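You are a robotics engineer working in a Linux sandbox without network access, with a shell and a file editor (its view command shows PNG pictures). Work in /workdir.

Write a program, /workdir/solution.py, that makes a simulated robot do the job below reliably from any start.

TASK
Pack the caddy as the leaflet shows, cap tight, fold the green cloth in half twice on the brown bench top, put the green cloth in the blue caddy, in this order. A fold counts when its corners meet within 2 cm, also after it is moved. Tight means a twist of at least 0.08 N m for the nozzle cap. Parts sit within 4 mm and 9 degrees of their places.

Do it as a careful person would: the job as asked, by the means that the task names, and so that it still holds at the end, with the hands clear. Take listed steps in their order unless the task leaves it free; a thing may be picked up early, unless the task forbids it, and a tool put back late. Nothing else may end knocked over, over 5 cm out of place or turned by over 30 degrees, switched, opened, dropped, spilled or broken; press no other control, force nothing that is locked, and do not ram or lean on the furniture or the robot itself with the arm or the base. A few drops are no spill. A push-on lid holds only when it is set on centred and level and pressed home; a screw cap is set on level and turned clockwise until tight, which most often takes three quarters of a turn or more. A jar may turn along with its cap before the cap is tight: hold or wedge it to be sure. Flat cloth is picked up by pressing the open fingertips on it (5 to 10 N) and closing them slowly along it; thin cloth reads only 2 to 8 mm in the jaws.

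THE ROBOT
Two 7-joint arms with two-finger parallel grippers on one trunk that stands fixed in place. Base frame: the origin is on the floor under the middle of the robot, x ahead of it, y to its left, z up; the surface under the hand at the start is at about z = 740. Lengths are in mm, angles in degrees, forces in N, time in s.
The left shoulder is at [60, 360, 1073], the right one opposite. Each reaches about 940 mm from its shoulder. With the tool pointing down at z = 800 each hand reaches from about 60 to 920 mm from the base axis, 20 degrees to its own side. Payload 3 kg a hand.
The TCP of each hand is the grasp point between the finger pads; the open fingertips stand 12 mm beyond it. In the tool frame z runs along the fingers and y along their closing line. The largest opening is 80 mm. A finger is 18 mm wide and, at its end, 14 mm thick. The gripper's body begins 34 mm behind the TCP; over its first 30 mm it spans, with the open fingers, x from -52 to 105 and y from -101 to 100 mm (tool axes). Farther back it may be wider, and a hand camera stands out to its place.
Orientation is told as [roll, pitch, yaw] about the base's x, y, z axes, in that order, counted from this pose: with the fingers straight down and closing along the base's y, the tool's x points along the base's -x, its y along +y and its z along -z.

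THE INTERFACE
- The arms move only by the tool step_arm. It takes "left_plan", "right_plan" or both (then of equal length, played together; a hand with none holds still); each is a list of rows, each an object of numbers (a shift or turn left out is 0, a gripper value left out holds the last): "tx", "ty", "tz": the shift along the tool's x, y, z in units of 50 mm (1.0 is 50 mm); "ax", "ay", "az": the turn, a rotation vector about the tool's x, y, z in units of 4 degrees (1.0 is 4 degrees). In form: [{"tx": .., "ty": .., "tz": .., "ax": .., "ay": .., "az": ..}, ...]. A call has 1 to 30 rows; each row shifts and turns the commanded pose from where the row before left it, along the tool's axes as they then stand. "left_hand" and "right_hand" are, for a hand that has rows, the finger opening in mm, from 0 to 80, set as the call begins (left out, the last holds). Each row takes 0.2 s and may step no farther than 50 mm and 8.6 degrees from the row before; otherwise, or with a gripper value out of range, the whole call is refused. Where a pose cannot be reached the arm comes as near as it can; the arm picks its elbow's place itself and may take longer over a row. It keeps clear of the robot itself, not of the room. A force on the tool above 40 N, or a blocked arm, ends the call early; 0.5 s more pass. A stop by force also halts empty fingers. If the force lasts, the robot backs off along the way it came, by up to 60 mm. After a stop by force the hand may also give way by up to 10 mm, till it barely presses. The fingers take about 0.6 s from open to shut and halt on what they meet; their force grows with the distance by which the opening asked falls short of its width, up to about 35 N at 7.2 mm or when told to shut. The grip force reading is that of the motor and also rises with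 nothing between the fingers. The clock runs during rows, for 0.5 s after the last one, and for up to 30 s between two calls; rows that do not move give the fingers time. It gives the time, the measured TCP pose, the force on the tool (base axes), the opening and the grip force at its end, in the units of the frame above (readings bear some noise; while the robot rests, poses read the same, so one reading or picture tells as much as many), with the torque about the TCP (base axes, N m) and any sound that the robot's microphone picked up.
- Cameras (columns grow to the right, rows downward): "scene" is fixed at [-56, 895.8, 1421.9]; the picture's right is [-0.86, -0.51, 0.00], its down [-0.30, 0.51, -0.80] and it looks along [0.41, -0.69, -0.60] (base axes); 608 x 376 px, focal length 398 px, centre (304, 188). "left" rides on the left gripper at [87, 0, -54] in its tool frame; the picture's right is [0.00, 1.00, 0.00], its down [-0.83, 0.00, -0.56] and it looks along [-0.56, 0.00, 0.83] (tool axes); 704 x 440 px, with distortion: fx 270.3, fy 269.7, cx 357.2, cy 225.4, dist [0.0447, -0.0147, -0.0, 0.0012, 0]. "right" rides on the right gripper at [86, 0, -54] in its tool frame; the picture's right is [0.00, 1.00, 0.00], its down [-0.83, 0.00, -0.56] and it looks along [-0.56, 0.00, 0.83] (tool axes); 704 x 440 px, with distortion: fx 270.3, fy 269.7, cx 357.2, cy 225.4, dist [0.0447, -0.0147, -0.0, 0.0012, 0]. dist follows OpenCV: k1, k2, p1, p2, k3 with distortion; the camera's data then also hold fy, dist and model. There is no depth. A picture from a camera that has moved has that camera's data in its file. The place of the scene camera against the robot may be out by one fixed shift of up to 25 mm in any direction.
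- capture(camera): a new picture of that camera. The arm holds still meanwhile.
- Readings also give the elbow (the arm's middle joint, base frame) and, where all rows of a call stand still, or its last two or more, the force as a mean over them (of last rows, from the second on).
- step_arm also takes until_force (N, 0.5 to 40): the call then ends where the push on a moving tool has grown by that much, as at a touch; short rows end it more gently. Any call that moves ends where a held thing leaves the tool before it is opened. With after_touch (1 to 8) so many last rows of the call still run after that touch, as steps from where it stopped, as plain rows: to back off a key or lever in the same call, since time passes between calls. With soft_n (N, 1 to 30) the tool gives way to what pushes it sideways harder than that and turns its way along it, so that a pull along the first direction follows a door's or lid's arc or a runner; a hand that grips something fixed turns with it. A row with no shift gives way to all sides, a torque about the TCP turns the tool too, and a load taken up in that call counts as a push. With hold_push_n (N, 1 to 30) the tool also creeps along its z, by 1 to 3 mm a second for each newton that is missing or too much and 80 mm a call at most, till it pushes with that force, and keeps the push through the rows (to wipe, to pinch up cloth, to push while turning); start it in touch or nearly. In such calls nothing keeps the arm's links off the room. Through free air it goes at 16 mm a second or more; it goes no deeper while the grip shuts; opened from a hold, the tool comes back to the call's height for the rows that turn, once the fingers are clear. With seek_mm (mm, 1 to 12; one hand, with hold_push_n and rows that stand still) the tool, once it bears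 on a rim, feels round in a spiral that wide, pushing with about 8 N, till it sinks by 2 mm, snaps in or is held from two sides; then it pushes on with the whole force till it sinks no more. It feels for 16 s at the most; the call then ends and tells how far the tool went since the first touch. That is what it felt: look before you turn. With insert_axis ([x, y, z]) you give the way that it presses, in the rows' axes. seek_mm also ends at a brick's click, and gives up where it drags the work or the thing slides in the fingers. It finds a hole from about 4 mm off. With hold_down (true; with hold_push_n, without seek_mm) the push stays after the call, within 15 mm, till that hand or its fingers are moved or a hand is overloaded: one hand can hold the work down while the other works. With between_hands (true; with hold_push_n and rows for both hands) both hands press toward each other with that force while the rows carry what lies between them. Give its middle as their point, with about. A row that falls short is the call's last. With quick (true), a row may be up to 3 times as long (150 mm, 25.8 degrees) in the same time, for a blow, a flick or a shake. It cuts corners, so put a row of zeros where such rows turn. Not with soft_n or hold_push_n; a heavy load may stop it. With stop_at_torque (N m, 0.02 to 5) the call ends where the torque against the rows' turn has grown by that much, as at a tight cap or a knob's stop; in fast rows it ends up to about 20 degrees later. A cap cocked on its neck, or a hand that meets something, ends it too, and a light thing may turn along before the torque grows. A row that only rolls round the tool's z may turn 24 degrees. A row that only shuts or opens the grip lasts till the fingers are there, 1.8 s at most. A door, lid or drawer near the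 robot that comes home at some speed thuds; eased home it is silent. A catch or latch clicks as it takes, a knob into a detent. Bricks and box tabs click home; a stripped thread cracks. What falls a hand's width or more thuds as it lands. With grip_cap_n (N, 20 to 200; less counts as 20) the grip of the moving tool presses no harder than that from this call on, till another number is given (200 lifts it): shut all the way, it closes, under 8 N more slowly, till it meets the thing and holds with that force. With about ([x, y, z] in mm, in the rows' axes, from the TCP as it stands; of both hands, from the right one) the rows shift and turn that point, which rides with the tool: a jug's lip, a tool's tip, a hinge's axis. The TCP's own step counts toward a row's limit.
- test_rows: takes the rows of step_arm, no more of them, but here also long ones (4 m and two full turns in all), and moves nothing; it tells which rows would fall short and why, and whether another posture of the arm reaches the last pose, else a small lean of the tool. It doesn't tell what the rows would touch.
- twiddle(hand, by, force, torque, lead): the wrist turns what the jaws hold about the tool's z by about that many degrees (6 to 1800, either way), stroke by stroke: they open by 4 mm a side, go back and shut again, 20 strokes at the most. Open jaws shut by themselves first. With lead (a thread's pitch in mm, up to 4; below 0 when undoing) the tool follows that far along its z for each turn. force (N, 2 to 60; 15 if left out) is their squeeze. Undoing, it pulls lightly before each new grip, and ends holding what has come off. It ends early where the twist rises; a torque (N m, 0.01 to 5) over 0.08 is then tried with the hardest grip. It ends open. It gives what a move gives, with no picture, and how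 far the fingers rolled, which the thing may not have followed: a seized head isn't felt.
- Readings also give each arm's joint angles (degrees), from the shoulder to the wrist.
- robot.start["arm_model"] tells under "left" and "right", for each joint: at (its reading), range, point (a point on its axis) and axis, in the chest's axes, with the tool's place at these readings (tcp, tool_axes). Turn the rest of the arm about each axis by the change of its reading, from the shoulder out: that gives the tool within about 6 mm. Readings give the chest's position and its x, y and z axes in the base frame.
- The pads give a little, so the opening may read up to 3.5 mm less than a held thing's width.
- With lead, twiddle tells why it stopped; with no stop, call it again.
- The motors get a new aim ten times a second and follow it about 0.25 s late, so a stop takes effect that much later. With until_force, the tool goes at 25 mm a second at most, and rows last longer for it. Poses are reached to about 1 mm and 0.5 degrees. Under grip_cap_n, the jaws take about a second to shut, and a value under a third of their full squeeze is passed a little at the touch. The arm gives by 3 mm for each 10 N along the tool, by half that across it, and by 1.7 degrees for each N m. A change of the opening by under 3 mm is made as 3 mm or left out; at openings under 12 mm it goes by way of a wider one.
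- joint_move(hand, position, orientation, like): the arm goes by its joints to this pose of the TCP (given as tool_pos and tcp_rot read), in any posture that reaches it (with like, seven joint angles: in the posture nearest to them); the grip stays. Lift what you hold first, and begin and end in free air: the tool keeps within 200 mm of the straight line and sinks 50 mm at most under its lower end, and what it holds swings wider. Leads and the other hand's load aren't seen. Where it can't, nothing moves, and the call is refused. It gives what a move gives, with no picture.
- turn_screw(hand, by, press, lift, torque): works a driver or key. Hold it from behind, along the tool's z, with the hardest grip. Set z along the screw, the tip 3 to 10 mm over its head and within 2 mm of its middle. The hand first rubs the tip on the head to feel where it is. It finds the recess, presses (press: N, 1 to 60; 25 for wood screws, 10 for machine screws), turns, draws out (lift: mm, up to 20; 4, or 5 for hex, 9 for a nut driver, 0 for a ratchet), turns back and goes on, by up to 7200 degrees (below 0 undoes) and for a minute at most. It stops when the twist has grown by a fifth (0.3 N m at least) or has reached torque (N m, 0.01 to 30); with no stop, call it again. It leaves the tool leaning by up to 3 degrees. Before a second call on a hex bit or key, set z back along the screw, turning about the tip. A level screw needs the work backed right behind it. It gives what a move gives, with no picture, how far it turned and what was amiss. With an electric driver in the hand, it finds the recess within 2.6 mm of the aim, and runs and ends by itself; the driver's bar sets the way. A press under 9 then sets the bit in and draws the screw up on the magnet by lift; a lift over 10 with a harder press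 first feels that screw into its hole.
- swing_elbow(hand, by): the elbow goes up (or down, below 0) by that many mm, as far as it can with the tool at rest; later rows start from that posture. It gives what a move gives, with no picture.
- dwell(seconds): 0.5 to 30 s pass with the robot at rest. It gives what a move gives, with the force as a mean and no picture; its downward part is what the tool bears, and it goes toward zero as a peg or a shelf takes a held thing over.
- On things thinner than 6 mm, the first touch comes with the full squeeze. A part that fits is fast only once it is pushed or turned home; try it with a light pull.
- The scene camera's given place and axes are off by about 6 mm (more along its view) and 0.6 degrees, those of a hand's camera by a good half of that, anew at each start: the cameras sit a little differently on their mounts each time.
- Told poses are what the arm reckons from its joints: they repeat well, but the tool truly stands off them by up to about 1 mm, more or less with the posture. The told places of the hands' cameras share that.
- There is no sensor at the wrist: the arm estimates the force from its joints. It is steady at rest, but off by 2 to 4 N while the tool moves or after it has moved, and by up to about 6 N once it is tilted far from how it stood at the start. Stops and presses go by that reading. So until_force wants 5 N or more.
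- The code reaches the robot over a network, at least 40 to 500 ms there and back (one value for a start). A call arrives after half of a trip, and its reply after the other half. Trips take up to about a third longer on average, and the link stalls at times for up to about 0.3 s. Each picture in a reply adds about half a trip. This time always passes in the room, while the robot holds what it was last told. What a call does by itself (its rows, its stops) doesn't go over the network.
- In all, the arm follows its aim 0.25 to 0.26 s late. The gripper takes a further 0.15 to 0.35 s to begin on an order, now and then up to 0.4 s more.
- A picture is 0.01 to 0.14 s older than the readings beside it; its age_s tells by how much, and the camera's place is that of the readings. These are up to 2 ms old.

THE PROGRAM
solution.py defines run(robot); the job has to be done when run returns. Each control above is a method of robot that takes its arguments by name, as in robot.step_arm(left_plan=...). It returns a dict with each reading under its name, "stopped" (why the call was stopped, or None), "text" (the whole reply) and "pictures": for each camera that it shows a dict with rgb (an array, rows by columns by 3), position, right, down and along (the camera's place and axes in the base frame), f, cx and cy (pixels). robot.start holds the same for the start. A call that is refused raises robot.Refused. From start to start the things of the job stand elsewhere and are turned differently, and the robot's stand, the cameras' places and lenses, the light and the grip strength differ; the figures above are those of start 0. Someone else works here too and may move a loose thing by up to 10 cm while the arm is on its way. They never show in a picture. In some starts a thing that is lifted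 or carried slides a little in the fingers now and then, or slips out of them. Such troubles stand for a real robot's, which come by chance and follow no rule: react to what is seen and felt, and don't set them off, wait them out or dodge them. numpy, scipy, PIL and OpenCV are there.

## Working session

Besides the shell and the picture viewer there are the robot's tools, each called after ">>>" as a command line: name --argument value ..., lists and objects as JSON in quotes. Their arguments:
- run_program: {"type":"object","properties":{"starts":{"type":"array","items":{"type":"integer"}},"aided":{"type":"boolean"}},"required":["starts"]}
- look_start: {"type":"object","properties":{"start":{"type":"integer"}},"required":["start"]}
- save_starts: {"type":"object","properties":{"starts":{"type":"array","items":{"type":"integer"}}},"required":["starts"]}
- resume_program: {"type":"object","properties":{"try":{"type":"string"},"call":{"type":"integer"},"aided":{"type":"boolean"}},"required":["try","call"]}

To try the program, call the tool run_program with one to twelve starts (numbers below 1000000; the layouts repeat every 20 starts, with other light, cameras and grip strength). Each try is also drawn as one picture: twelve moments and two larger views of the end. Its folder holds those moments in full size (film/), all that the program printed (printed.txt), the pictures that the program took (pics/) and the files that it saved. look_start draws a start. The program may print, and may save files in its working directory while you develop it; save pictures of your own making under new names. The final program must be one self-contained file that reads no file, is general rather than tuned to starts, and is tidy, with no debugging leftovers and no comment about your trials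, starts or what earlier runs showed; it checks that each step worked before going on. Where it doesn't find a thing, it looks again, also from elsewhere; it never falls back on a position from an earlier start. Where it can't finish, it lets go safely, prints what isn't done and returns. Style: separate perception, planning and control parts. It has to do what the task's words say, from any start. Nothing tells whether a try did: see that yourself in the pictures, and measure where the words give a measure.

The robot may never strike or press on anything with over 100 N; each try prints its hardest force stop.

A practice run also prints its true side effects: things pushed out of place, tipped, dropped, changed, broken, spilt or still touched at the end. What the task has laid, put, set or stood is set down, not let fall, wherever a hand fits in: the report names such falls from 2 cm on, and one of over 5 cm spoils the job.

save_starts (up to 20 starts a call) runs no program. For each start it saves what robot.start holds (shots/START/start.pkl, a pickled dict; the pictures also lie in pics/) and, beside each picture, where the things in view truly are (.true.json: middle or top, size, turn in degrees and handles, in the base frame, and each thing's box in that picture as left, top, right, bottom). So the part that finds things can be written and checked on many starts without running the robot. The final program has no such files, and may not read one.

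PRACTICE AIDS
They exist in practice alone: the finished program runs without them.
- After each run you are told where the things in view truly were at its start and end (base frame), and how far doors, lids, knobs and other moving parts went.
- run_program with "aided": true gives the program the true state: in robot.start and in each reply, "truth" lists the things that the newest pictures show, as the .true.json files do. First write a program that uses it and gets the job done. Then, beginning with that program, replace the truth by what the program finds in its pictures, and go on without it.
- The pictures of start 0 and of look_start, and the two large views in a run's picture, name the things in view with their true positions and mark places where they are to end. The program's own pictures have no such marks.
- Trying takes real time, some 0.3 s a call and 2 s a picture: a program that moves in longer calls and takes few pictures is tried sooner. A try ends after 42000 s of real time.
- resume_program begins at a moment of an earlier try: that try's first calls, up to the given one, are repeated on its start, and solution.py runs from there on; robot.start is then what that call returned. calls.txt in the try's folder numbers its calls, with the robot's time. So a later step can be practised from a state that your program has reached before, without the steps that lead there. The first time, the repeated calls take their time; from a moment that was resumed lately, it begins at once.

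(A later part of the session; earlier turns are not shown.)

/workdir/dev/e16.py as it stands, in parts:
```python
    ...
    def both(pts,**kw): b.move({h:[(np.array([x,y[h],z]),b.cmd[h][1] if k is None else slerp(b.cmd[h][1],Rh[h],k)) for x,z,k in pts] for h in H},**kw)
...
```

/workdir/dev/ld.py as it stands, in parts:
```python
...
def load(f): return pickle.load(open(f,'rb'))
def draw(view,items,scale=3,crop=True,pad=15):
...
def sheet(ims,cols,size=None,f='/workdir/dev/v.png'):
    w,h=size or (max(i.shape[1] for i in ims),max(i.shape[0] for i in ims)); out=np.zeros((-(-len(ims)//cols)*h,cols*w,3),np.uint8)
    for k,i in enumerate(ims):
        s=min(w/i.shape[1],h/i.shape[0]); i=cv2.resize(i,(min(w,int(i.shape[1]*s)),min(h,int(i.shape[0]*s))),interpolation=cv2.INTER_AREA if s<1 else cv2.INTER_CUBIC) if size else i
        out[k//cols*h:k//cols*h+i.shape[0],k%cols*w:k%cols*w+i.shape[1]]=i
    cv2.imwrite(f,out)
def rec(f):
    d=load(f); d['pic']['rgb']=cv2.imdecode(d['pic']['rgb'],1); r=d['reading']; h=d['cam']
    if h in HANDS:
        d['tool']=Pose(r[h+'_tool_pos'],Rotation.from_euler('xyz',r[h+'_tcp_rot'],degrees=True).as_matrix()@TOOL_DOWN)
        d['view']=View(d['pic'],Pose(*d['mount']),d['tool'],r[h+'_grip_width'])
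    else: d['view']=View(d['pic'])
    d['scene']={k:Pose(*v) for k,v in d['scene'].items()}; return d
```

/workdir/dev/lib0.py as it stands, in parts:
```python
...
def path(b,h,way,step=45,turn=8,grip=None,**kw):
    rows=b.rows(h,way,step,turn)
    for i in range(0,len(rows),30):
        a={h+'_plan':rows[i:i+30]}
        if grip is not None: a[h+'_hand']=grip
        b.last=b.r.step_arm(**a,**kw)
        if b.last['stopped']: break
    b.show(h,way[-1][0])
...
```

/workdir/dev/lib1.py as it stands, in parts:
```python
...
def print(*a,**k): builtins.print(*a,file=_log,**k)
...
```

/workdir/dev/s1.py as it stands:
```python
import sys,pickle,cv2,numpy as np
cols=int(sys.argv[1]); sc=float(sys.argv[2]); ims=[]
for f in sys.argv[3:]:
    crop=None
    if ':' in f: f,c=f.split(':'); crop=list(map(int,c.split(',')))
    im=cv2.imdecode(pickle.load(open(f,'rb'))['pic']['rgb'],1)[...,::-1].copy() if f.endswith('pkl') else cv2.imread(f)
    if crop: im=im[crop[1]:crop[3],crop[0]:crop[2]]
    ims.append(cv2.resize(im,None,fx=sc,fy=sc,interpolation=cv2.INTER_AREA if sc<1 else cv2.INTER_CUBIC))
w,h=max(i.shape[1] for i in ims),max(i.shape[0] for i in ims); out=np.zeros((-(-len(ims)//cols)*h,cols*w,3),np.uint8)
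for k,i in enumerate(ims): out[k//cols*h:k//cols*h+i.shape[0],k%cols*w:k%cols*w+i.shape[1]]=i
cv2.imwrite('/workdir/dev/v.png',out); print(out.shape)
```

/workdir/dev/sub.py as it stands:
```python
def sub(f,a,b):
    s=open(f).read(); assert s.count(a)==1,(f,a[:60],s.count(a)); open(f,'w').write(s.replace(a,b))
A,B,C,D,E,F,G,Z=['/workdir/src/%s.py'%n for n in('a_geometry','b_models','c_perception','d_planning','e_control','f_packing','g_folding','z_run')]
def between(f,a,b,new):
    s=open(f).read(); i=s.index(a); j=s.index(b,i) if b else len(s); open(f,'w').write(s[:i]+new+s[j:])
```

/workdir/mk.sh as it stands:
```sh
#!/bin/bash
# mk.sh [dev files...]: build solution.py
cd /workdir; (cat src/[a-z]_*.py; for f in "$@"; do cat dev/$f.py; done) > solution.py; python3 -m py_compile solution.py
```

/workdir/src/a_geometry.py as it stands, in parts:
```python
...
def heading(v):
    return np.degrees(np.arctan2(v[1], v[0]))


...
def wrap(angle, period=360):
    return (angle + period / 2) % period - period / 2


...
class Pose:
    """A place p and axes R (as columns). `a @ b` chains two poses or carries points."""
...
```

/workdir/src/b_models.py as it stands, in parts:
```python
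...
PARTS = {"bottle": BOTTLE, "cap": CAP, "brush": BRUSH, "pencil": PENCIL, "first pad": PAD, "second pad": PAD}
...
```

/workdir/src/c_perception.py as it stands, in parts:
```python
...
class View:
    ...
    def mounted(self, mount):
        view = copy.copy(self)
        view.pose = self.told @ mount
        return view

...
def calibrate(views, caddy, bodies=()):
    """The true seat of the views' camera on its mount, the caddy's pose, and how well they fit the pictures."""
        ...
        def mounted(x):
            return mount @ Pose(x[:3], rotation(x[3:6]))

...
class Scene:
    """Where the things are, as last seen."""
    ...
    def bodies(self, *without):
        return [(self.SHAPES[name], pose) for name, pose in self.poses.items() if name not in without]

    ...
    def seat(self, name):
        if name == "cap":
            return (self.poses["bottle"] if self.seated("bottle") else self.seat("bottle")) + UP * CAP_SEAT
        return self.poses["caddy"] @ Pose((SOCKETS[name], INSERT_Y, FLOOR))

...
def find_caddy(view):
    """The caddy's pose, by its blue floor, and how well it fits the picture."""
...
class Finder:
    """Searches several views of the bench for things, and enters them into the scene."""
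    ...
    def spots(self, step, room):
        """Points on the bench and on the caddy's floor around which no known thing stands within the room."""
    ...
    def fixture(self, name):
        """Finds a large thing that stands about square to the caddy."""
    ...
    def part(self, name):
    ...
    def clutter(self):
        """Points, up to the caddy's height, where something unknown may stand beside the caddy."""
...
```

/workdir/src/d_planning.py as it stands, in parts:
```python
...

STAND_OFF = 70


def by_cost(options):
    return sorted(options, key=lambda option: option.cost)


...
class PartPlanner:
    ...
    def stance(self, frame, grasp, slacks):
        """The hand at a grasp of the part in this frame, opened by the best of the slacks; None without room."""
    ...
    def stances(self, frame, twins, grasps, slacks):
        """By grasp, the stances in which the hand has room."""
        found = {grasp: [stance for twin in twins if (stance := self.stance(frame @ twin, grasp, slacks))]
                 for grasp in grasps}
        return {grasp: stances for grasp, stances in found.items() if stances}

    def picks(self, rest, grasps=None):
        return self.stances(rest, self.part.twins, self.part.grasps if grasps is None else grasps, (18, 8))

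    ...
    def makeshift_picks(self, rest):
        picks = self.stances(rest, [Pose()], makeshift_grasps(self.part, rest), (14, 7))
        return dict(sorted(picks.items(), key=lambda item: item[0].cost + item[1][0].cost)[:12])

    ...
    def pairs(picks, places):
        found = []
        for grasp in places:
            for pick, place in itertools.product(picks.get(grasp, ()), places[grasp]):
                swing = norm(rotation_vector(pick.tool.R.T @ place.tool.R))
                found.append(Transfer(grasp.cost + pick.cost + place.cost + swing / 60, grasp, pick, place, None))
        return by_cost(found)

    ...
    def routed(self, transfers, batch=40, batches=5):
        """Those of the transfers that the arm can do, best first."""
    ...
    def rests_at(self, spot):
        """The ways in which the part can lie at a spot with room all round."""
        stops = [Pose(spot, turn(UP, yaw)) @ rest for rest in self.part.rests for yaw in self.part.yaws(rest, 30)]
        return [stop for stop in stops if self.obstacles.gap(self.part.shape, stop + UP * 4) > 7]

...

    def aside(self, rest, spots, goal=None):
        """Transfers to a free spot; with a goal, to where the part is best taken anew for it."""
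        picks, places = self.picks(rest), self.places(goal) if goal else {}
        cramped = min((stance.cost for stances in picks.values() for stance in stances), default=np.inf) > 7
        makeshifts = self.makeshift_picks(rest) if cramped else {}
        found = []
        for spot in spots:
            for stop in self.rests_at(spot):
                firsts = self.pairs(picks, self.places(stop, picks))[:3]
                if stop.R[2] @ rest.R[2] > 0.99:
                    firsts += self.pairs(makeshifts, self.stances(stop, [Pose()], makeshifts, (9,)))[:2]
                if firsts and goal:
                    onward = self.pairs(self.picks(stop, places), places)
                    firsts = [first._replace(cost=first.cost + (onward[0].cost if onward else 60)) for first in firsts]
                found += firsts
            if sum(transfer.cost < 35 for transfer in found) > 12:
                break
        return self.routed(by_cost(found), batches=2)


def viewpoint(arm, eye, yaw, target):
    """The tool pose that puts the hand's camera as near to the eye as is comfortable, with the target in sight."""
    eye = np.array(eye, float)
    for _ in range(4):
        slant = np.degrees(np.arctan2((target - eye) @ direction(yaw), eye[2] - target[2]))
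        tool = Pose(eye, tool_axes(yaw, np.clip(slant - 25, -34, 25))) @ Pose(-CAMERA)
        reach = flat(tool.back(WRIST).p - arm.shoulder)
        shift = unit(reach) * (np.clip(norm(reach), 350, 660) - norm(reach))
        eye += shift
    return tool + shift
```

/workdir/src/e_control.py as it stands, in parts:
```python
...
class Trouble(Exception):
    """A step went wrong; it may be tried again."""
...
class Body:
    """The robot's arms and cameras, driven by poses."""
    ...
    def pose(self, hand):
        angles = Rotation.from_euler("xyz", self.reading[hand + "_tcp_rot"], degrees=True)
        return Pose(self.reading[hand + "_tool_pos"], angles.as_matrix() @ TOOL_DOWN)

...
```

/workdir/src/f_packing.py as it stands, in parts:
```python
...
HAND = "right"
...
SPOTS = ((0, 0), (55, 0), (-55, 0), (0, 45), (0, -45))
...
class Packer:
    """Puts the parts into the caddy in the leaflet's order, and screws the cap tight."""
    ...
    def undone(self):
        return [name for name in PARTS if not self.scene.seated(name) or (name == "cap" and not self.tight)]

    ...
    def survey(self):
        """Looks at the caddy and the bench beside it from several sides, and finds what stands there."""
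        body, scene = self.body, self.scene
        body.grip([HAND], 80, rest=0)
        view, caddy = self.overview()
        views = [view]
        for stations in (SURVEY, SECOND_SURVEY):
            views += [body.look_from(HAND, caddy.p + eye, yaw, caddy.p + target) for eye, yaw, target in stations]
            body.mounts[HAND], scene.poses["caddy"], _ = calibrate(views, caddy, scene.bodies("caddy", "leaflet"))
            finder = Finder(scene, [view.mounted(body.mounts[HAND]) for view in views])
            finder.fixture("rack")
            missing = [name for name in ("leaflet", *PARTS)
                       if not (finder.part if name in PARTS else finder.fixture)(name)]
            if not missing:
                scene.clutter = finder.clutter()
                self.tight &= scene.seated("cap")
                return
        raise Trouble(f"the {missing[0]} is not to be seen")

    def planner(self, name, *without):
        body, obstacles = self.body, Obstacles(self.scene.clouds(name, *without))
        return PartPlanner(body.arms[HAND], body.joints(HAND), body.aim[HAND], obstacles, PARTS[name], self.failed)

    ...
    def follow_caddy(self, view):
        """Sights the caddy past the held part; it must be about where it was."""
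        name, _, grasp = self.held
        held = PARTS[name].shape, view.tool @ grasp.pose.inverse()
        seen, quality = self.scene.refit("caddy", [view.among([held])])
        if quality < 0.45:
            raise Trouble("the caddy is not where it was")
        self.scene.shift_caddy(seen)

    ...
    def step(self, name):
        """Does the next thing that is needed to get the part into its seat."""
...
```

```bash
cd /workdir && cat > dev/t12.py <<'EOF'
exec(open('/workdir/dev/ld.py').read())
d=lambda T:'(%d,%d)'%(wrap(heading(T.R[:,1])-90),round(np.degrees(np.arctan2(-T.R[2,0],-T.R[2,2]))))
class R: pass
def setup(n):
    a=sorted(glob.glob(f'runs/03[67]_start{n}'))[-1]; r=R(); r.start=load('shots/%d/start.pkl'%(n%20))
    f='/tmp/sc%d.pkl'%n; sc=Scene()
    if os.path.exists(f):
        p,sc.clutter=load(f); sc.poses={k:Pose(*v) for k,v in p.items()}
    else:
        views=[rec(f'{a}/v00{k}.pkl')['view'] for k in range(5)]
        m,caddy,q=calibrate(views,find_caddy(views[0])[0]); sc.poses['caddy']=caddy; F=Finder(sc,[v.mounted(m) for v in views])
        ok=[F.part(name) if name in PARTS else F.fixture(name) for name in ['rack','leaflet',*PARTS]]; sc.clutter=F.clutter()
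        pickle.dump(({k:(v.p,v.R) for k,v in sc.poses.items()},sc.clutter),open(f,'wb'))
    return Packer(Body(r),sc)
EOF
cat > /tmp/a.py <<'EOF'
exec(open('/workdir/dev/t12.py').read())
a=sorted(glob.glob(f'runs/03[67]_start200'))[-1]
rs=[rec(f'{a}/v00{k}.pkl') for k in range(5)]; views=[r['view'] for r in rs]
print([ (t['name'],t.get('centre'),t.get('yaw'),t.get('tilt')) for t in rs[0]['truth'] or []])
m,caddy,q=calibrate(views,find_caddy(views[0])[0]); sc=Scene(); sc.poses['caddy']=caddy; F=Finder(sc,[v.mounted(m) for v in views])
e=F.enter
def enter(name,pose,quality,least): print(name,pose and pose.p,quality); return e(name,pose,quality,least)
F.enter=enter
ok=[F.part(name) if name in PARTS else F.fixture(name) for name in ['rack','leaflet',*PARTS]]
sheet([draw(v,[(sc.SHAPES[k],p) for k,p in sc.poses.items() if k not in('caddy','leaflet')],2) for v in F.views],3,(500,330))
EOF
OMP_NUM_THREADS=1 timeout 500 python3 /tmp/a.py
```

```text
[('square bottle', [741.0, -323.0, 795.0], -169.0, 0), ('round brush', [453.0, -270.0, 808.0], -90.0, 0), ('flat pencil', [407.0, -270.0, 806.0], -90.0, 0), ('clamp pad', [301.0, -324.0, 770.0], -11.0, 0), ('clamp pad', [604.0, -280.0, 770.0], -74.0, 0), ('nozzle cap', [601.0, -163.0, 755.0], -84.0, 90), ('green cloth', [484.0, 323.0, 741.0], None, None), ('brown bench top', None, -90.0, None), ('blue caddy', None, -90.0, None), ('clamp screw', [587.0, 648.0, 831.0], -90.0, 0), ('upright c-clamp', [570.0, 648.0, 793.0], -90.0, 0), ('clamp screw', [587.0, 723.0, 831.0], -90.0, 0), ('star knob', [455.0, 680.0, 750.0], -90.0, 0), ('upright c-clamp', [570.0, 723.0, 793.0], -90.0, 0), ('iron weight', [355.0, 675.0, 770.0], -90.0, 0), ('star knob', [455.0, 755.0, 750.0], -90.0, 0)]
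rack [ 312.17 -200.27  739.96] 0.21529116033457535
leaflet [ 706.09 -327.54  739.8 ] 0.3331746013566205
bottle [ 742.28 -322.71  739.95] 0.6733155986143082
cap [ 600.1  -142.59  754.97] 0.7502981648655308
brush [295.23 -50.59 745.9 ] 2.3912986027673912e-17
pencil [295.77  -5.92 745.92] 2.841610345549491e-09
first pad [ 487.23 -201.99  760.17] 0.4535343940494601
second pad [ 337.58 -204.11  745.88] 0.3972116676724559
```

```bash
cd /workdir && ls runs | grep start200; python3 dev/s1.py 3 0.75 runs/037_start200/v00[0-4].pkl 2>/dev/null || python3 dev/s1.py 3 0.75 runs/036_start200/v00[0-4].pkl
```

```text
036_start200
(660, 1584, 3)
```

View /workdir/dev/v.png

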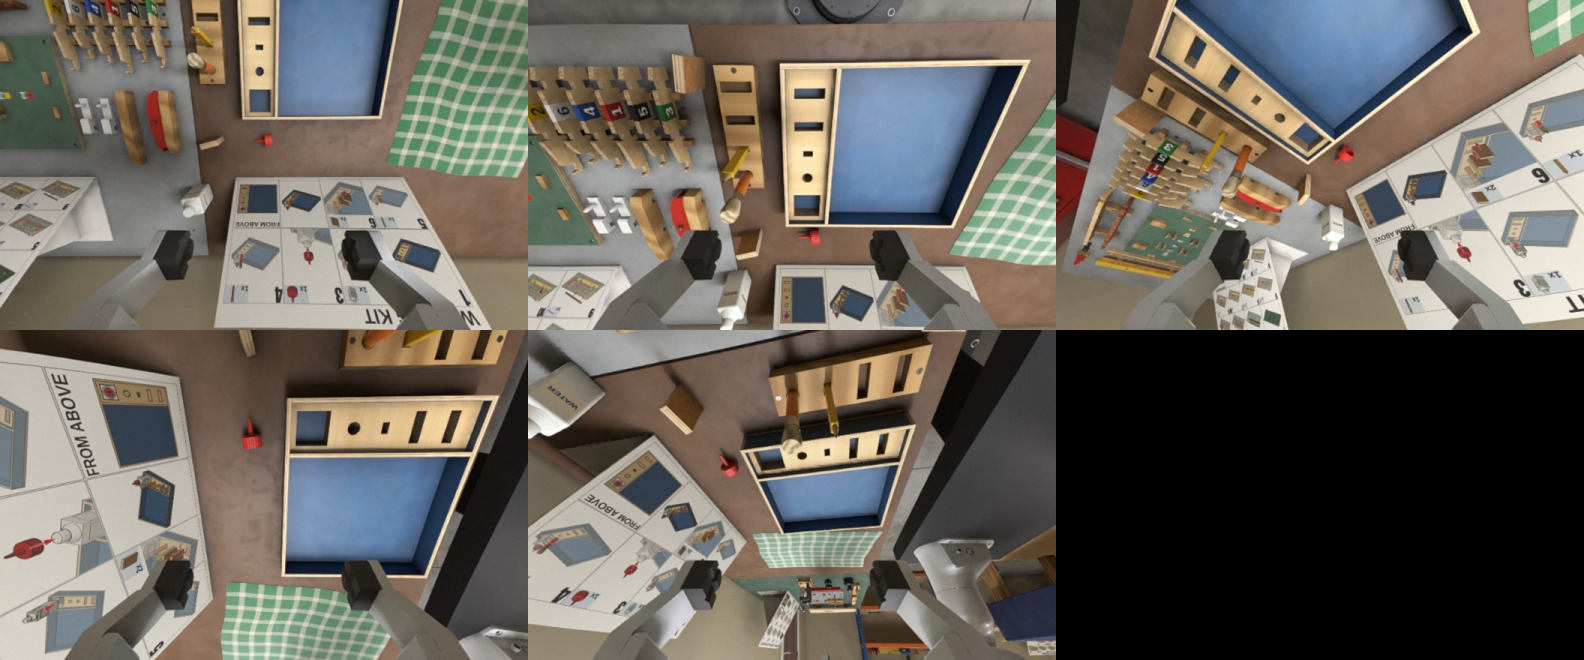

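```bash
cd /workdir && cat > /tmp/a.py <<'EOF'
exec(open('/workdir/dev/t12.py').read())
a=sorted(glob.glob(f'runs/03[67]_start200'))[-1]
rs=[rec(f'{a}/v00{k}.pkl') for k in range(5)]; views=[r['view'] for r in rs]
c,q=find_caddy(views[0]); print(c.p,heading(c.R[:,0]),q)
m,caddy,q=calibrate(views,c); print(caddy.p,heading(caddy.R[:,0]),q)
c,q=find_caddy(views[1]); print(c.p,heading(c.R[:,0]),q)
EOF
OMP_NUM_THREADS=1 timeout 500 python3 /tmp/a.py
```

```text
[406.02 -16.98 740.  ] -90.36072165864519 0.48300706018376227
[403.85 -12.73 739.91] -89.9603413258843 0.32870711926272694
[422.66 -59.12 740.  ] 0.04118614903201232 0.8628244227354815
```

```bash
cd /workdir && cat > /tmp/a.py <<'EOF'
exec(open('/workdir/dev/t12.py').read())
for n,name in ((219,'brush'),(206,'second pad')):
    P=setup(n); sc=P.scene
    print({k:(p.p.round(),p.R[:,2].round(1)) for k,p in sc.poses.items()})
    for k in PARTS:
        if k==name: break
        sc.poses[k]=sc.seat(k)
    pl=P.planner(name); goal=sc.seat(name)
    places=pl.places(goal)
    print('places')
    for g,ss in places.items(): print('  ',g.pose.p,d(g.pose),g.width,[(round(s.cost),d(s.tool)) for s in ss][:30:3])
    spot=P.spots(SPOTS)[0]
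    for stop in pl.rests_at(spot):
        pk=pl.picks(stop,places); pr=pl.pairs(pk,places)
        r=pl.routed(pr)
        print(stop.R[:,2],len(pk),len(pr),pr and round(pr[0].cost),r and (round(r[0].cost),d(r[0].pick.tool),d(r[0].place.tool)))
EOF
OMP_NUM_THREADS=1 timeout 550 python3 /tmp/a.py
```

```text
{'caddy': (array([ 520., -159.,  740.]), array([-0., -0.,  1.])), 'rack': (array([ 488., -369.,  740.]), array([ 0., -0.,  1.])), 'leaflet': (array([ 807., -191.,  740.]), array([-0., -0.,  1.])), 'bottle': (array([ 735., -358.,  740.]), array([-0., -0.,  1.])), 'cap': (array([ 544., -409.,  755.]), array([ 0.8, -0.6, -0. ])), 'brush': (array([ 553., -369.,  745.]), array([0., 0., 1.])), 'pencil': (array([ 507., -370.,  745.]), array([0., 0., 1.])), 'first pad': (array([ 383., -421.,  739.]), array([0., 0., 1.])), 'second pad': (array([ 728., -294.,  740.]), array([-0., -0.,  1.]))}
places
   [ 0.  0. 80.] (0,-80) 16 [(10, '(104,-80)')]
   [ 0.  0. 80.] (0,-70) 16 [(10, '(104,-70)'), (7, '(149,-70)')]
   [ 0.  0. 80.] (0,-60) 16 [(10, '(104,-60)'), (8, '(149,-60)')]
   [ 0.  0. 80.] (0,-50) 16 [(9, '(104,-50)'), (7, '(149,-50)')]
   [ 0.  0. 80.] (0,50) 16 [(10, '(44,50)'), (10, '(-45,50)')]
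   [ 0.  0. 80.] (0,60) 16 [(10, '(-75,60)')]
   [ 4.43  0.   76.78] (0,-80) 16 [(16, '(89,-80)')]
   [ 4.23  0.   77.54] (0,-70) 16 [(15, '(89,-70)'), (8, '(134,-70)')]
   [ 3.9   0.   78.25] (0,-60) 16 [(13, '(89,-60)'), (9, '(134,-60)')]
   [ 3.45  0.   78.89] (0,-50) 16 [(11, '(89,-50)'), (9, '(134,-50)')]
   [-3.45  0.   78.89] (0,50) 16 [(11, '(-90,50)'), (9, '(-45,50)')]
   [-3.9   0.   78.25] (0,60) 16 [(13, '(-90,60)'), (9, '(-45,60)')]
[1. 0. 0.] 3 11 18 (18, '(-180,10)', '(104,-80)')
[0.87 0.5  0.  ] 1 3 18 (22, '(-150,10)', '(104,-80)')
[0.5  0.87 0.  ] 3 11 19 (37, '(-120,10)', '(104,-80)')
[0. 1. 0.] 3 11 19 (54, '(90,-40)', '(-45,50)')
[-0.5   0.87  0.  ] 2 7 19 (24, '(-60,10)', '(104,-80)')
[-0.87  0.5   0.  ] 1 3 19 (19, '(-30,10)', '(104,-80)')
[-1.  0.  0.] 3 11 18 (18, '(0,10)', '(104,-80)')
[-0.87 -0.5   0.  ] 1 3 18 (18, '(30,10)', '(104,-80)')
[-0.5  -0.87  0.  ] 2 7 18 (18, '(59,10)', '(104,-80)')
[-0. -1.  0.] 2 7 17 (17, '(90,10)', '(104,-80)')
[ 0.5  -0.87  0.  ] 2 7 18 (18, '(120,10)', '(104,-80)')
[ 0.87 -0.5   0.  ] 1 3 18 (18, '(150,10)', '(104,-80)')
{'caddy': (array([520., -59., 739.]), array([-0., -0.,  1.])), 'rack': (array([ 488., -270.,  740.]), array([0., 0., 1.])), 'leaflet': (array([830., -59., 739.]), array([-0.,  0.,  1.])), 'bottle': (array([ 672., -266.,  739.]), array([0., 0., 1.])), 'cap': (array([ 764., -186.,  754.]), array([-0.7, -0.7, -0. ])), 'brush': (array([ 554., -270.,  744.]), array([0., 0., 1.])), 'pencil': (array([ 507., -270.,  745.]), array([0., 0., 1.])), 'first pad': (array([ 761., -288.,  739.]), array([-0., -0.,  1.])), 'second pad': (array([ 574., -377.,  745.]), array([-0.4,  0.9, -0. ]))}
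places
   [ 0.  0. 55.] (0,-80) 40 [(12, '(-179,-80)')]
   [ 0.  0. 55.] (0,-70) 40 [(15, '(-179,-70)')]
   [ 0.  0. 55.] (0,-60) 40 [(15, '(-179,-60)')]
   [ 0.  0. 55.] (0,-50) 40 [(18, '(-179,-50)')]
   [ 0.  0. 55.] (0,-40) 40 [(14, '(-179,-40)')]
   [ 0.  0. 55.] (0,-30) 40 [(14, '(-179,-30)')]
   [ 0.  0. 55.] (0,-20) 40 [(7, '(0,-20)')]
   [ 0.  0. 55.] (0,-10) 40 [(5, '(0,-10)')]
   [ 0.  0. 55.] (0,0) 40 [(2, '(0,0)')]
   [ 0.  0. 55.] (0,10) 40 [(5, '(0,10)')]
   [ 0.  0. 55.] (0,20) 40 [(9, '(0,20)')]
   [ 0.  0. 55.] (0,30) 40 [(14, '(0,30)')]
   [ 0.  0. 55.] (0,40) 40 [(14, '(0,40)')]
   [ 0.  0. 55.] (0,50) 40 [(18, '(0,50)')]
   [ 0.  0. 54.] (-90,-70) 12 [(13, '(-89,-70)')]
   [ 0.  0. 54.] (-90,-60) 12 [(11, '(-89,-60)')]
   [ 0.  0. 54.] (-90,-50) 12 [(9, '(-89,-50)')]
   [ 0.  0. 54.] (-90,50) 12 [(9, '(-89,50)')]
   [ 7.39  0.   53.3 ] (0,-80) 40 [(14, '(-179,-80)')]
   [ 7.05  0.   54.57] (0,-70) 40 [(16, '(-179,-70)')]
   [ 6.5   0.   55.75] (0,-60) 40 [(15, '(-179,-60)')]
   [ 5.75  0.   56.82] (0,-50) 40 [(17, '(-179,-50)')]
   [ 4.82  0.   57.75] (0,-40) 40 [(12, '(-179,-40)')]
   [ 3.75  0.   58.5 ] (0,-30) 40 [(11, '(-179,-30)')]
   [ 2.57  0.   59.05] (0,-20) 40 [(4, '(0,-20)')]
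   [ 1.3   0.   59.39] (0,-10) 40 [(1, '(0,-10)')]
   [ 0.   0.  59.5] (0,0) 40 [(0, '(0,0)')]
   [-1.3   0.   59.39] (0,10) 40 [(1, '(0,10)')]
   [-2.57  0.   59.05] (0,20) 40 [(5, '(0,20)')]
   [-3.75  0.   58.5 ] (0,30) 40 [(11, '(0,30)')]
   [-4.82  0.   57.75] (0,40) 40 [(12, '(0,40)')]
   [-5.75  0.   56.82] (0,50) 40 [(17, '(0,50)')]
[0. 0. 1.] 25 56 2 (3, '(0,0)', '(0,0)')
[0. 0. 1.] 27 58 3 (4, '(30,0)', '(0,0)')
[0. 0. 1.] 25 48 3 (4, '(59,0)', '(0,0)')
[0. 0. 1.] 24 53 4 (5, '(90,0)', '(0,0)')
[0. 0. 1.] 25 52 3 (5, '(120,0)', '(0,0)')
[0. 0. 1.] 27 50 3 (4, '(-30,0)', '(0,0)')
[1. 0. 0.] 2 4 23 (58, '(-180,10)', '(-179,-80)')
[0.87 0.5  0.  ] 1 2 23 (59, '(30,10)', '(-179,-80)')
[0.5  0.87 0.  ] 1 1 23 (72, '(-120,10)', '(-179,-80)')
[0. 1. 0.] 2 2 23 []
[-0.5   0.87  0.  ] 1 1 24 []
[-0.87  0.5   0.  ] 1 2 23 (58, '(150,10)', '(-179,-80)')
[ 0. -1.  0.] 2 3 19 (49, '(-90,20)', '(90,-70)')
[ 0.5  -0.87  0.  ] 1 1 23 (37, '(120,-40)', '(-89,50)')
[ 0.87 -0.5   0.  ] 0 0 [] []
[ 1. -0.  0.] 2 4 19 (28, '(0,20)', '(90,-70)')
[0.87 0.5  0.  ] 0 0 [] []
[0.5  0.87 0.  ] 1 1 25 (67, '(60,-40)', '(-89,50)')
```

```bash
cd /workdir && python3 - <<'EOF'
exec(open('dev/sub.py').read())
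between(D,'    def aside(self','def viewpoint','''    def aside(self, rest, spots, goal):
        """Transfers to a free spot from where the part is best taken anew for its goal; their costs count both."""
        picks, places = self.picks(rest), self.places(goal)
        cramped = min((stance.cost for stances in picks.values() for stance in stances), default=np.inf) > 7
        makeshifts = self.makeshift_picks(rest) if cramped else {}
        options, found = [], []
        for spot in spots:
            for stop in self.rests_at(spot):
                firsts = self.pairs(picks, self.places(stop, picks))[:4]
                if stop.R[2] @ rest.R[2] > 0.99:
                    firsts += self.pairs(makeshifts, self.stances(stop, [Pose()], makeshifts, (9,)))[:2]
                if firsts:
                    onward = self.pairs(self.picks(stop, places), places)
                    options.append((by_cost(firsts)[0].cost + (onward[0].cost if onward else DEAD_END), firsts, onward))
            if sum(guess < 35 for guess, _, _ in options) > 8:
                break
        for guess, firsts, onward in sorted(options, key=lambda option: option[0])[:30]:
            if len(found) > 3 and found[0].cost < guess + 8:
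                break
            firsts = self.routed(firsts)
            onward = self.routed(onward, batches=1) if firsts else []
            extra = onward[0].cost if onward else DEAD_END
            found = by_cost(found + [first._replace(cost=first.cost + extra) for first in firsts])
        return found


''')
sub(D,'STAND_OFF = 70\n','STAND_OFF = 70\nDEAD_END = 120\n')
sub(F,'''            body.mounts[HAND], scene.poses["caddy"], _ = calibrate(views, caddy, scene.bodies("caddy", "leaflet"))
''','''            mount, seen, quality = calibrate(views, caddy, scene.bodies("caddy", "leaflet"))
            if quality < 0.5:
                raise Trouble("the caddy is not where it was")
            body.mounts[HAND], scene.poses["caddy"] = mount, seen
''')
EOF
cat > dev/t11.py <<'EOF'
exec(open('/workdir/dev/t12.py').read())
# dry run of the packing plan on recorded surveys
for a in sys.argv[1:]:
    n=int(a); t=time.time(); P=setup(n); sc=P.scene; out=[]
    def show(k,name,T):
        p=T[0]; out.append('%s%s c%d w%d%s%s'%(k,name[:3],p.cost,p.grasp.width,d(p.pick.tool),d(p.place.tool))) if k or p.cost>14 else None; sc.poses[name]=p.place.frame
    P.set_aside=lambda n,T:show('>>',n,T); P.insert=P.set_on=lambda n,T:show('',n,T); P.tighten=lambda:setattr(P,'tight',True)
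    try:
        for _ in range(14):
            if P.undone(): P.step(P.undone()[0])
    except Exception as e: out.append('FAIL '+repr(e))
    print(n,P.undone(),' | '.join(out),'%.0fs'%(time.time()-t),flush=True)
EOF
grep -h '^calibrate' runs/037*/log.txt | awk '{print $(NF-1)}' | tr '\n' ' '
(OMP_NUM_THREADS=1 timeout 550 python3 dev/t11.py 219 207 &  OMP_NUM_THREADS=1 timeout 550 python3 dev/t11.py 206 201; wait)
```

```text
q0.74 q0.72 q0.70 q0.70 q0.71 q0.69 q0.68 q0.72 q0.70 q0.67 q0.69 q0.68 q0.69 q0.68 q0.69 q0.70 q0.70 q0.71 q0.73 q0.56 q0.55 q0.70 q0.69 q0.71 q0.71 q0.74 q0.70 q0.84 q0.82 q0.81 q0.84 q0.83 q0.82 q0.82 q0.84 q0.82 q0.81 q0.81 q0.79 q0.79 q0.84 q0.82 q0.82 q0.77 q0.77 q0.80 q0.79 q0.84 q0.80 q0.74 q0.77 q0.72 q0.71 q0.74 q0.74 q0.72 q0.72 q0.75 q0.74 q0.73 q0.73 q0.72 q0.72 q0.74 q0.73 q0.85 q0.77 q0.74 q0.74 q0.74 q0.73 q0.72 q0.74 q0.74 q0.76 q0.74 q0.76 q0.75 q0.75 q0.73 q0.77 q0.77 q0.75 q0.73 q0.76 q0.75 q0.74 q0.73 q0.75 q0.71 q0.74 q0.75 q0.74 q0.71 206 [] cap c18 w30(45,20)(90,-70) | bru c16 w16(-29,-60)(150,-60) | fir c16 w40(67,-20)(-179,-20) | >>sec c65 w40(-68,0)(0,0) | >>sec c23 w40(-180,20)(-180,-70) 56s
219 [] >>bru c92 w16(-89,-80)(-90,10) | >>cap c27 w31(-80,0)(-45,0) | cap c17 w30(-180,20)(149,-70) | >>bru c32 w16(90,0)(0,0) | bru c17 w16(-180,10)(104,-80) | fir c26 w12(-23,-50)(-90,-50) | >>sec c6 w12(162,0)(120,0) 120s
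201 [] >>cap c26 w42(-180,-15)(-170,-15) | cap c18 w30(120,0)(119,-90) | bru c16 w16(-74,-50)(-135,-50) 102s
207 [] >>cap c26 w41(-60,0)(-48,0) | cap c19 w30(30,0)(90,-90) | bru c16 w16(-42,-50)(105,-50) | >>fir c15 w40(47,0)(30,0) | fir c14 w12(120,-60)(90,-60) | sec c21 w12(-76,-50)(90,-50) 121s
```

```bash
cd /workdir && cat dev/e27.py dev/lib3.py
```

```text
SH={'left':P(60,360,0),'right':P(60,-360,0)}
def enter(b,h,way,q=None):
    if q is None:
        r=b.arm[h].best_posture(way) or b.arm[h].best_posture(way[:1]); q=r[0][1]; print('plan',h,round(r[0][0],1),q.round().astype(int),'->',r[0][2][1][-1].round().astype(int))
    p,R=way[0]
    for k in range(3):
        try: b.last=b.r.joint_move(hand=h,position=p.tolist(),orientation=rpy(R).tolist(),like=q.tolist()); break
        except b.r.Refused as e:
            print('REFUSED',e)
            if k==2: raise SystemExit
            c,Q,_,_=b.arm[h].chain(q*.6+.4*np.array(b.last[h+'_joint angles'])); c[2]=max(c[2],950)
            try: b.last=b.r.joint_move(hand=h,position=c.tolist(),orientation=rpy(Q).tolist(),like=(q*.6+.4*np.array(b.last[h+'_joint angles'])).tolist())
            except b.r.Refused as e: print('REFUSED mid',e)
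    b.cmd[h]=b.pose(h); b.show(h,b.cmd[h][0]-p)
def park(b,h): enter(b,h,[(P(480,560,1000) if h=='left' else P(480,-120,1000),tool(0))])
def spin(b,s,e,T,y0,over=0):
    h='left' if min(np.linalg.norm(flat(v)-SH['left']) for v in (s,e))>=400 else 'right'
    o='left' if h=='right' else 'right'
    if b.cmd[o][0][2]<990: park(b,o)
    mid=ang(s-SH[h])+(-45 if h=='left' else 45); y0=(y0+T/2-mid+90)%180-90+mid-T/2
    m=P(min(max(s[0],e[0]),e[0]+55),e[1],0); To=T+np.sign(T)*over; n=int(abs(T)//15+1)
    way=lambda z:[(P(*(s+(m-s)*k/n)[:2],z),tool(y0+To*k/n)) for k in range(1,n+1)]+[(P(e[0],e[1],z),tool(y0+T))]
    enter(b,h,[(P(s[0],s[1],820),tool(y0)),(P(s[0],s[1],764),tool(y0))]+way(756))
    b.move({h:[(P(s[0],s[1],764),tool(y0))]},grip=78)
    touch(b,[h]); z=b.cmd[h][0][2]
    b.move({h:[b.cmd[h]]*2+way(z)},step=14,hold_push_n=6)
    b.shift([h],UP*130); return h
PSI={'left':81,'right':81}; YW=[30]
def edge_way(edge,y,h,z=747):
    psi=81 if h=="left" or edge>320 else 82.5 if edge>270 else 86; R=edge_pose(psi*SG[h],20,SG[h]); x=edge-18-2*(psi-81)
    return [(P(x,y-SG[h]*66,842),R),(P(x,y-SG[h]*62,z),R),(P(x,y,z),R)]
def fold_way(p0,R,h,pull,L):
    R1=tool(-90*SG[h],-45); R3=turn([0,1,0],-10)@R1
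    return [(p0+[dx-pull,-SG[h]*3*k,dz],turn(UP,YW[0]*y*(h=='right'))@slerp(R,R1,k)) for dx,dz,k,y in [(0,82,0,0),(35,88,.3,.7),(95,95,1,1),(L*.45,115,1,.8),(L-110,55,1,.2),(L-50,18,1,0)]]+[(p0+[L-pull,0,18],R3),(p0+[L-50-pull,0,130],R3)]
def carry_way(p0,R,h,cx,y2):
    R1=tool(-90*SG[h],-45); R2=tool(-90*SG[h],-32 if h=='right' else -45)
    return [(p0+[dx,-SG[h]*3*k,dz],turn(UP,YW[0]*y*(h=='right'))@slerp(R,R1,k)) for dx,dz,k,y in [(0,82,0,0),(35,90,.3,.7),(100,130,1,1),(160,245,1,.8)]]+[(P(cx+x,y2,z),R2) for x,z in [(95,997),(108,951),(85,926),(25,860),(-30,802),(-55,778),(-95,778),(-100,810),(-40,900)]]
def choose(b,cx,cy,kind,W,L=0):
    best=None
    for yl in range(int(max(cy+230+W,250)),int(cy+560),15):
        for pull in ((0,35,70) if kind=='fold' and cx>500 else (0,)):
            w={h:edge_way(cx-175,yl-22 if h=='left' else yl-W+22,h) for h in H}
            c=pull*.05+best_pair(b.arm,{h:w[h]+(fold_way(*w[h][-1],h,pull,L) if kind=='fold' else carry_way(*w[h][-1],h,cx,cy+47-SG[h]*61)) for h in H})[0]
            if best is None or c<best[0]: best=c,yl,pull
        if yl>best[1]+45 and best[0]<900: break
    print('CHOOSE',kind,best); return best[1:]
def clamp3(b,r,l,edge,tag,rest,z=747,deep=22):
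    w={h:edge_way(edge,c[1]+SG[h]*deep,h,z) for h,c in (('right',r),('left',l))}
    c,q,g=best_pair(b.arm,{h:w[h]+rest(*w[h][-1],h) for h in H}); print('pair',c,q,g)
    if q is None: c,q,g=best_pair(b.arm,w); print('pair',c,q,g)
    for h in ('right','left'): enter(b,h,w[h],q[h])
    b.move({h:[w[h][1]] for h in H},grip=80,step=16)
    b.move({h:[w[h][2]] for h in H},step=20); see(b,tag+'0',H); b.grip(H,0,n=4)
    print('CLAMP',[b.last[h+'_grip_width'] for h in H]); see(b,tag+'1',H)
    if min(b.last[h+'_grip_width'] for h in H)<1: raise SystemExit
    return {h:rest(*w[h][-1],h) for h in H}
def fold1_ways(pts,R,u,mid,head,out,L):
    """pts: pinch points; u: direction right->left; crease ends at mid along head"""
    W=np.linalg.norm(pts['left']-pts['right']); T=turn(UP,head-ang(u)); ax=np.cross(UP,out); w={}
    for h in H:
        e=mid-SG[h]*dirv(head)*W/2-out*10; s=e-out*(L-5)
        w[h]=[(pts[h]+UP*z,R[h]) for z in (850,762,740+L+25)]+[(s+out*d+UP*(740+z),turn(ax,t)@T@R[h]) for d,z,t in [(-25,L+22,0),(15,L-8,0),(L*.5+5,L*.5+8,4),(L-32,47,8),(L-5,25,8)]]+[(e+out*5+UP*875,T@R[h])]
    return w
def plan_fold1(b,c,cx,cy,B):
    A_,B_,C_,D_=map(flat,c); o=(A_+B_+C_+D_)/4; best=None
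    u=(C_+D_-A_-B_)/2 if B else (A_+D_-B_-C_)/2; hw=np.linalg.norm(u)/2-20; u=unit(u); pts={h:o-SG[h]*u*hw for h in H}; th=ang(u)
    if B:
        for tr in (-18,0,25):
            for tl in (0,25):
                for xc in {max(cx+35,500),max(cx+35,480)}:
                    w=fold1_ways(pts,{'right':tool(th+180,-tr),'left':tool(th,-tl)},u,P(xc,cy+365,0),0,P(0,1,0),162); r=best_pair(b.arm,w); k=r[0]+(abs(tr)+tl)*.1
                    if best is None or k<best[0]: best=k,r[1],w,(tr,tl,xc,r[2])
    else:
        for tr in (0,18):
            for xa in (max(590,cx+50),570):
                w=fold1_ways(pts,{'right':tool(th,-tr),'left':tool(th)},u,P(xa,cy+360,0),90,P(1,0,0),202); r=best_pair(b.arm,w); k=r[0]+tr*.2+(xa==570)*5
                if best is None or k<best[0]: best=k,r[1],w,(tr,xa,r[2])
    print('PLAN1',round(best[0]),best[1],best[3]); return best[1:3]
def run(robot):
    b=Bot(robot); adopt(b); n=start_no()//20; b.arm={h:Arm(robot.start,h) for h in H}
    cx,cy=LAY[start_no()%20]; edge=cx-175; OV=29+3*(edge<270); B=n%2==0; W,L=(160,400) if B else (200,320); v=n//2
    own=lambda: np.array(find(b.last['truth'],'green cloth')[0]['own_corners'])
    near=lambda g: unroll(outline(b)[np.argmin(np.linalg.norm(flat(outline(b))-g,axis=1))],edge)
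    if STAGE<2:
        q,w=plan_fold1(b,cloth(robot.start),cx,cy,B)
        for h in H: enter(b,h,w[h],q[h])
        b.move({h:[w[h][1]] for h in H},grip=50); touch(b,H); b.grip(H,0,n=4,hold_push_n=8); print('PINCH',[b.last[h+'_grip_width'] for h in H])
        for k in range(2):
            bad=[h for h in H if b.last[h+'_grip_width']<1]
            if bad: b.shift(bad,UP*12); b.grip(bad,60,n=2); touch(b,bad); b.grip(bad,0,n=4,hold_push_n=8); print('PINCH again',[b.last[h+'_grip_width'] for h in H])
        b.move({h:w[h][2:4] for h in H},step=30,rest=2); b.move({h:w[h][4:8] for h in H},step=20); b.grip(H,60,n=2)
        b.move({h:[(b.cmd[h][0]+UP*30,b.cmd[h][1]),w[h][8]] for h in H})
        c=see(b,'a2',H); print('FOLD1',*((c[1]-c[0],c[2]-c[3]) if B else (c[1]-c[2],c[0]-c[3])))
    yl,pull=choose(b,cx,cy,'fold',W,L)
    side=-1 if B or v%2 else 1
    if STAGE<3:
        A_,B_,C_,D_=map(flat,own()); u=unit(C_+D_-A_-B_ if B else A_+D_-B_-C_); s=(A_+B_+C_+D_)/4+np.cross(u,UP)*(-80 if B else 100)
        if B: h=spin(b,s-u*30,P(edge-OV+170,yl-80,0),-ang(u),ang(u),0)
        else: h=spin(b,s,P(edge-OV+160,yl-100,0),(0 if side>0 else 180)-ang(u),ang(u),5)
        see(b,'b',[h])
    if STAGE<4:
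        c=own(); i=np.argsort(c[:,0]); K=unroll(c[i[:2]].mean(0),edge); E=near(K-[0,side*(W-2),0]); print('EDGE',K-[edge,0,0],E-[edge,0,0],yl,flat(c[i[2:]].mean(0))-K,'droop',c[i[:2],2])
        hk='left' if side>0 else 'right'
        w=clamp3(b,*([E,K][::side]),edge,'c',lambda p,R,h:fold_way(p,R,h,pull,L)); hem=b.cmd[hk][0][0]-own()[i[:2],0].mean(); ins=SG[hk]*(b.cmd[hk][0][1]-own()[i[:2],1].mean()); print('hem',hem,'ins',ins)
        b.move({h:w[h][:5] for h in H},step=22); Wh=b.cmd['left'][0][1]-b.cmd['right'][0][1]; back=hem+[24,18,30][v%3]
        for k in range(2):
            see(b,'d%d'%k,[hk]); K2=flat(own()[i[2:]].mean(0)); E2=near(K2-[0,side*(W-2),0]); u=unit(K2-E2)*side; inw=np.cross(u,UP); th=ang(u)-90; print('far',K2,E2)
            if abs(th)>8: u=P(0,1,0); inw=P(1,0,0); th=0
            R1={h:tool(-90*SG[h]+th,-45) for h in H}
            b.move({h:[(K2-side*u*(ins-3+Wh*(h!=hk))-inw*(back+8*(k==0))+UP*(770 if k==0 else 765),R1[h])] for h in H},step=18,rest=1)
        see(b,'d2',[hk]); b.grip(H,18,n=2); state(b,'open'); R3={h:turn(u,-10)@R1[h] for h in H}
        b.move({h:[(b.cmd[h][0]+inw*50,R3[h]),(b.cmd[h][0]+inw*50+UP*30,R3[h]),(b.cmd[h][0]+UP*130,R3[h])] for h in H},step=15)
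        c=see(b,'d3',[hk]); print('FOLD2',spread(c),(c-c[i[2]])[i].round().tolist())
    if spread(own())>32: return
    yl,pull=choose(b,cx,cy,'carry',160)
    if STAGE<5:
        K=flat(own().mean(0))
        if B: E=near(K+[0,158,0]); u=unit(E-K); s=(K+E)/2-np.cross(u,UP)*100; T=270-ang(u)
        else: N=near(K-[160,0,0]); u=unit(K-N); s=(K+N)/2+np.cross(u,UP)*100*side; T=90*side-ang(u)
        h=spin(b,s,P(edge-OV+100,yl-80,0),T,ang(u),3); see(b,'e',[h])
    sd=1 if B else side
    K=unroll(own().mean(0),edge); E=near(K-[0,158*sd,0]); print('EDGE',E-[edge,0,0],K-[edge,0,0],'spread',spread(own()),'droop',own()[:,2])
    w=clamp3(b,*([E,K][::sd]),edge,'f',lambda p,R,h:carry_way(p,R,h,cx,cy+47-SG[h]*(abs(K-E)[1]-38)/2),z=749); print('spread',spread(own()))
    b.move({h:w[h][:5] for h in H},step=24,rest=2); see(b,'g0',['scene','left'])
    b.move({h:w[h][5:10] for h in H},step=20,rest=1)
    see(b,'g1',['left']); b.grip(['right'],18,n=2); b.grip(['left'],18,n=2)
    b.move({h:w[h][10:] for h in H},step=15)
    c=see(b,'g2',['left']); print('FINAL',spread(c),(c-[cx,cy+35,0]).tolist())
SG={'right':1,'left':-1}
LAY=[(420,-60),(570,-110),(570,-110),(520,-110),(470,-160),(520,-160),(520,-60),(470,-210),(520,-110),(520,-210),(570,-210),(570,-210),(470,-110),(570,-160),(620,-160),(570,-60),(470,-110),(520,-210),(470,-110),(520,-160)]
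def slerp(R,Q,t): return R@Rot.from_rotvec(Rot.from_matrix(R.T@Q).as_rotvec()*t).as_matrix()
def flat(v): return np.array(v,float)*[1,1,0]
def unroll(c,edge):
    c=np.array(c,float); 
    if c[2]<738: c[0]=edge-np.hypot(edge-c[0],741-c[2])
    return flat(c)
def settle(b,h,p,R,seed,d=None):
    a=b.arm[h]; seed=list(seed)
    if d is not None: seed[0]=ang(p-210*R[:,2]-a.point[0])+d; seed[2]=-d
    q=a.ik(p,R,seed,free=range(0 if d is None else 1,7),n=200)
    b.last=b.r.joint_move(hand=h,position=p.tolist(),orientation=rpy(R).tolist(),like=q.tolist()); b.cmd[h]=b.pose(h); print('like',q.round().astype(int)); b.show(h,b.cmd[h][0]-p)
def slide(b,s,e,T,via=None):
    v=flat(s)-[60,-360,0]; r=np.linalg.norm(v); az=ang(v); t=float(np.clip((r-750)*.35,0,32)); y0=az+(180 if T<-45 else 0)
    if t==0: y0=-T
    R=lambda k: tool(y0+T*k,(-t if T<-45 else min(t,20))*max(0,1-k*1.5))
    if np.linalg.norm(flat(b.cmd['right'][0]-s))>80 or abs(T)>45: posture(b,'right',P(s[0],s[1],850),R(0),-15)
    b.move({'right':[(P(s[0],s[1],800),R(0)),(P(s[0],s[1],766),R(0))]},grip=72)
    touch(b,['right']); z=b.cmd['right'][0][2]; m=e if via is None else via
    b.move({'right':[b.cmd['right']]*2+[(P(*(s+(m-s)*k/6)[:2],z),R(k/6)) for k in range(1,7)]+([] if via is None else [(P(e[0],e[1],z),R(1))])},step=16,hold_push_n=6)
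    b.shift(['right'],UP*80)
def to_edge(b,get,edge,yl,tag,over=28,tries=2):
    for k in range(tries+1):
        r,l=get(); W=np.linalg.norm(l-r); T=(90-ang(l-r)+180)%360-180; u=unit(l-r)
        print('EDGE',tag,r-[edge,0,0],l-[edge,yl,0],round(T,1))
        if max(abs(r[0]-edge+over),abs(l[0]-edge+over))<7 and abs(l[1]-yl)<25: return
        if k==tries: return
        if abs(l[1]-yl)<20 and abs(T)<10: yl=l[1]
        inw=np.cross(u,UP); ins=over+(22 if abs(T)<45 else 40); a=W/2 if edge>260 else 55; e=P(edge-over+ins,yl-W+a,0)
        slide(b,r+u*a+inw*ins,e,T,e+[70,0,0] if abs(T)>45 else None); see(b,tag+str(k))
def clamp2(b,r,l,edge,tag,z=747,deep=22,p=20):
    y={'right':r[1],'left':l[1]}; R={h:edge_pose(82*SG[h],p,SG[h]) for h in H}; x=edge-16
    settle(b,'right',P(max(x,330),y['right']-70,870),R['right'],[42,20,5,135,130,40,-69],0)
    settle(b,'left',P(max(x,380),max(y['left']+70,480),880),R['left'],[38,6,-75,151,50,66,-67])
    b.move({h:[(P(x,y[h]-SG[h]*50,842),R[h]),(P(x,y[h]-SG[h]*40,z),R[h])] for h in H},grip=72)
    b.move({h:[(P(x,y[h]+SG[h]*deep,z),R[h])] for h in H},step=20); see(b,tag+'0',H); b.grip(H,0,n=4)
    print('CLAMP',[b.last[h+'_grip_width'] for h in H]); see(b,tag+'1',H)
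    return R
def peel(b,R,R1,spread=0):
    p0={h:b.cmd[h][0] for h in H}
    b.move({h:[(p0[h]+[dx,-SG[h]*spread*k,dz],slerp(R[h],R1[h],k)) for dx,dz,k in [(0,82,0),(30,102,.5),(70,112,1),(105,115,1)]] for h in H},step=20)
```

```bash
cd /workdir && sed -i 's/            if quality < 0.5:\n                raise Trouble("the caddy is not where it was")//' src/f_packing.py && python3 - <<'EOF'
exec(open('/workdir/dev/sub.py').read())
sub(F,'if quality < 0.5:','if quality < 0.45:')
EOF
./mk.sh log
```

```text
(no output)
```

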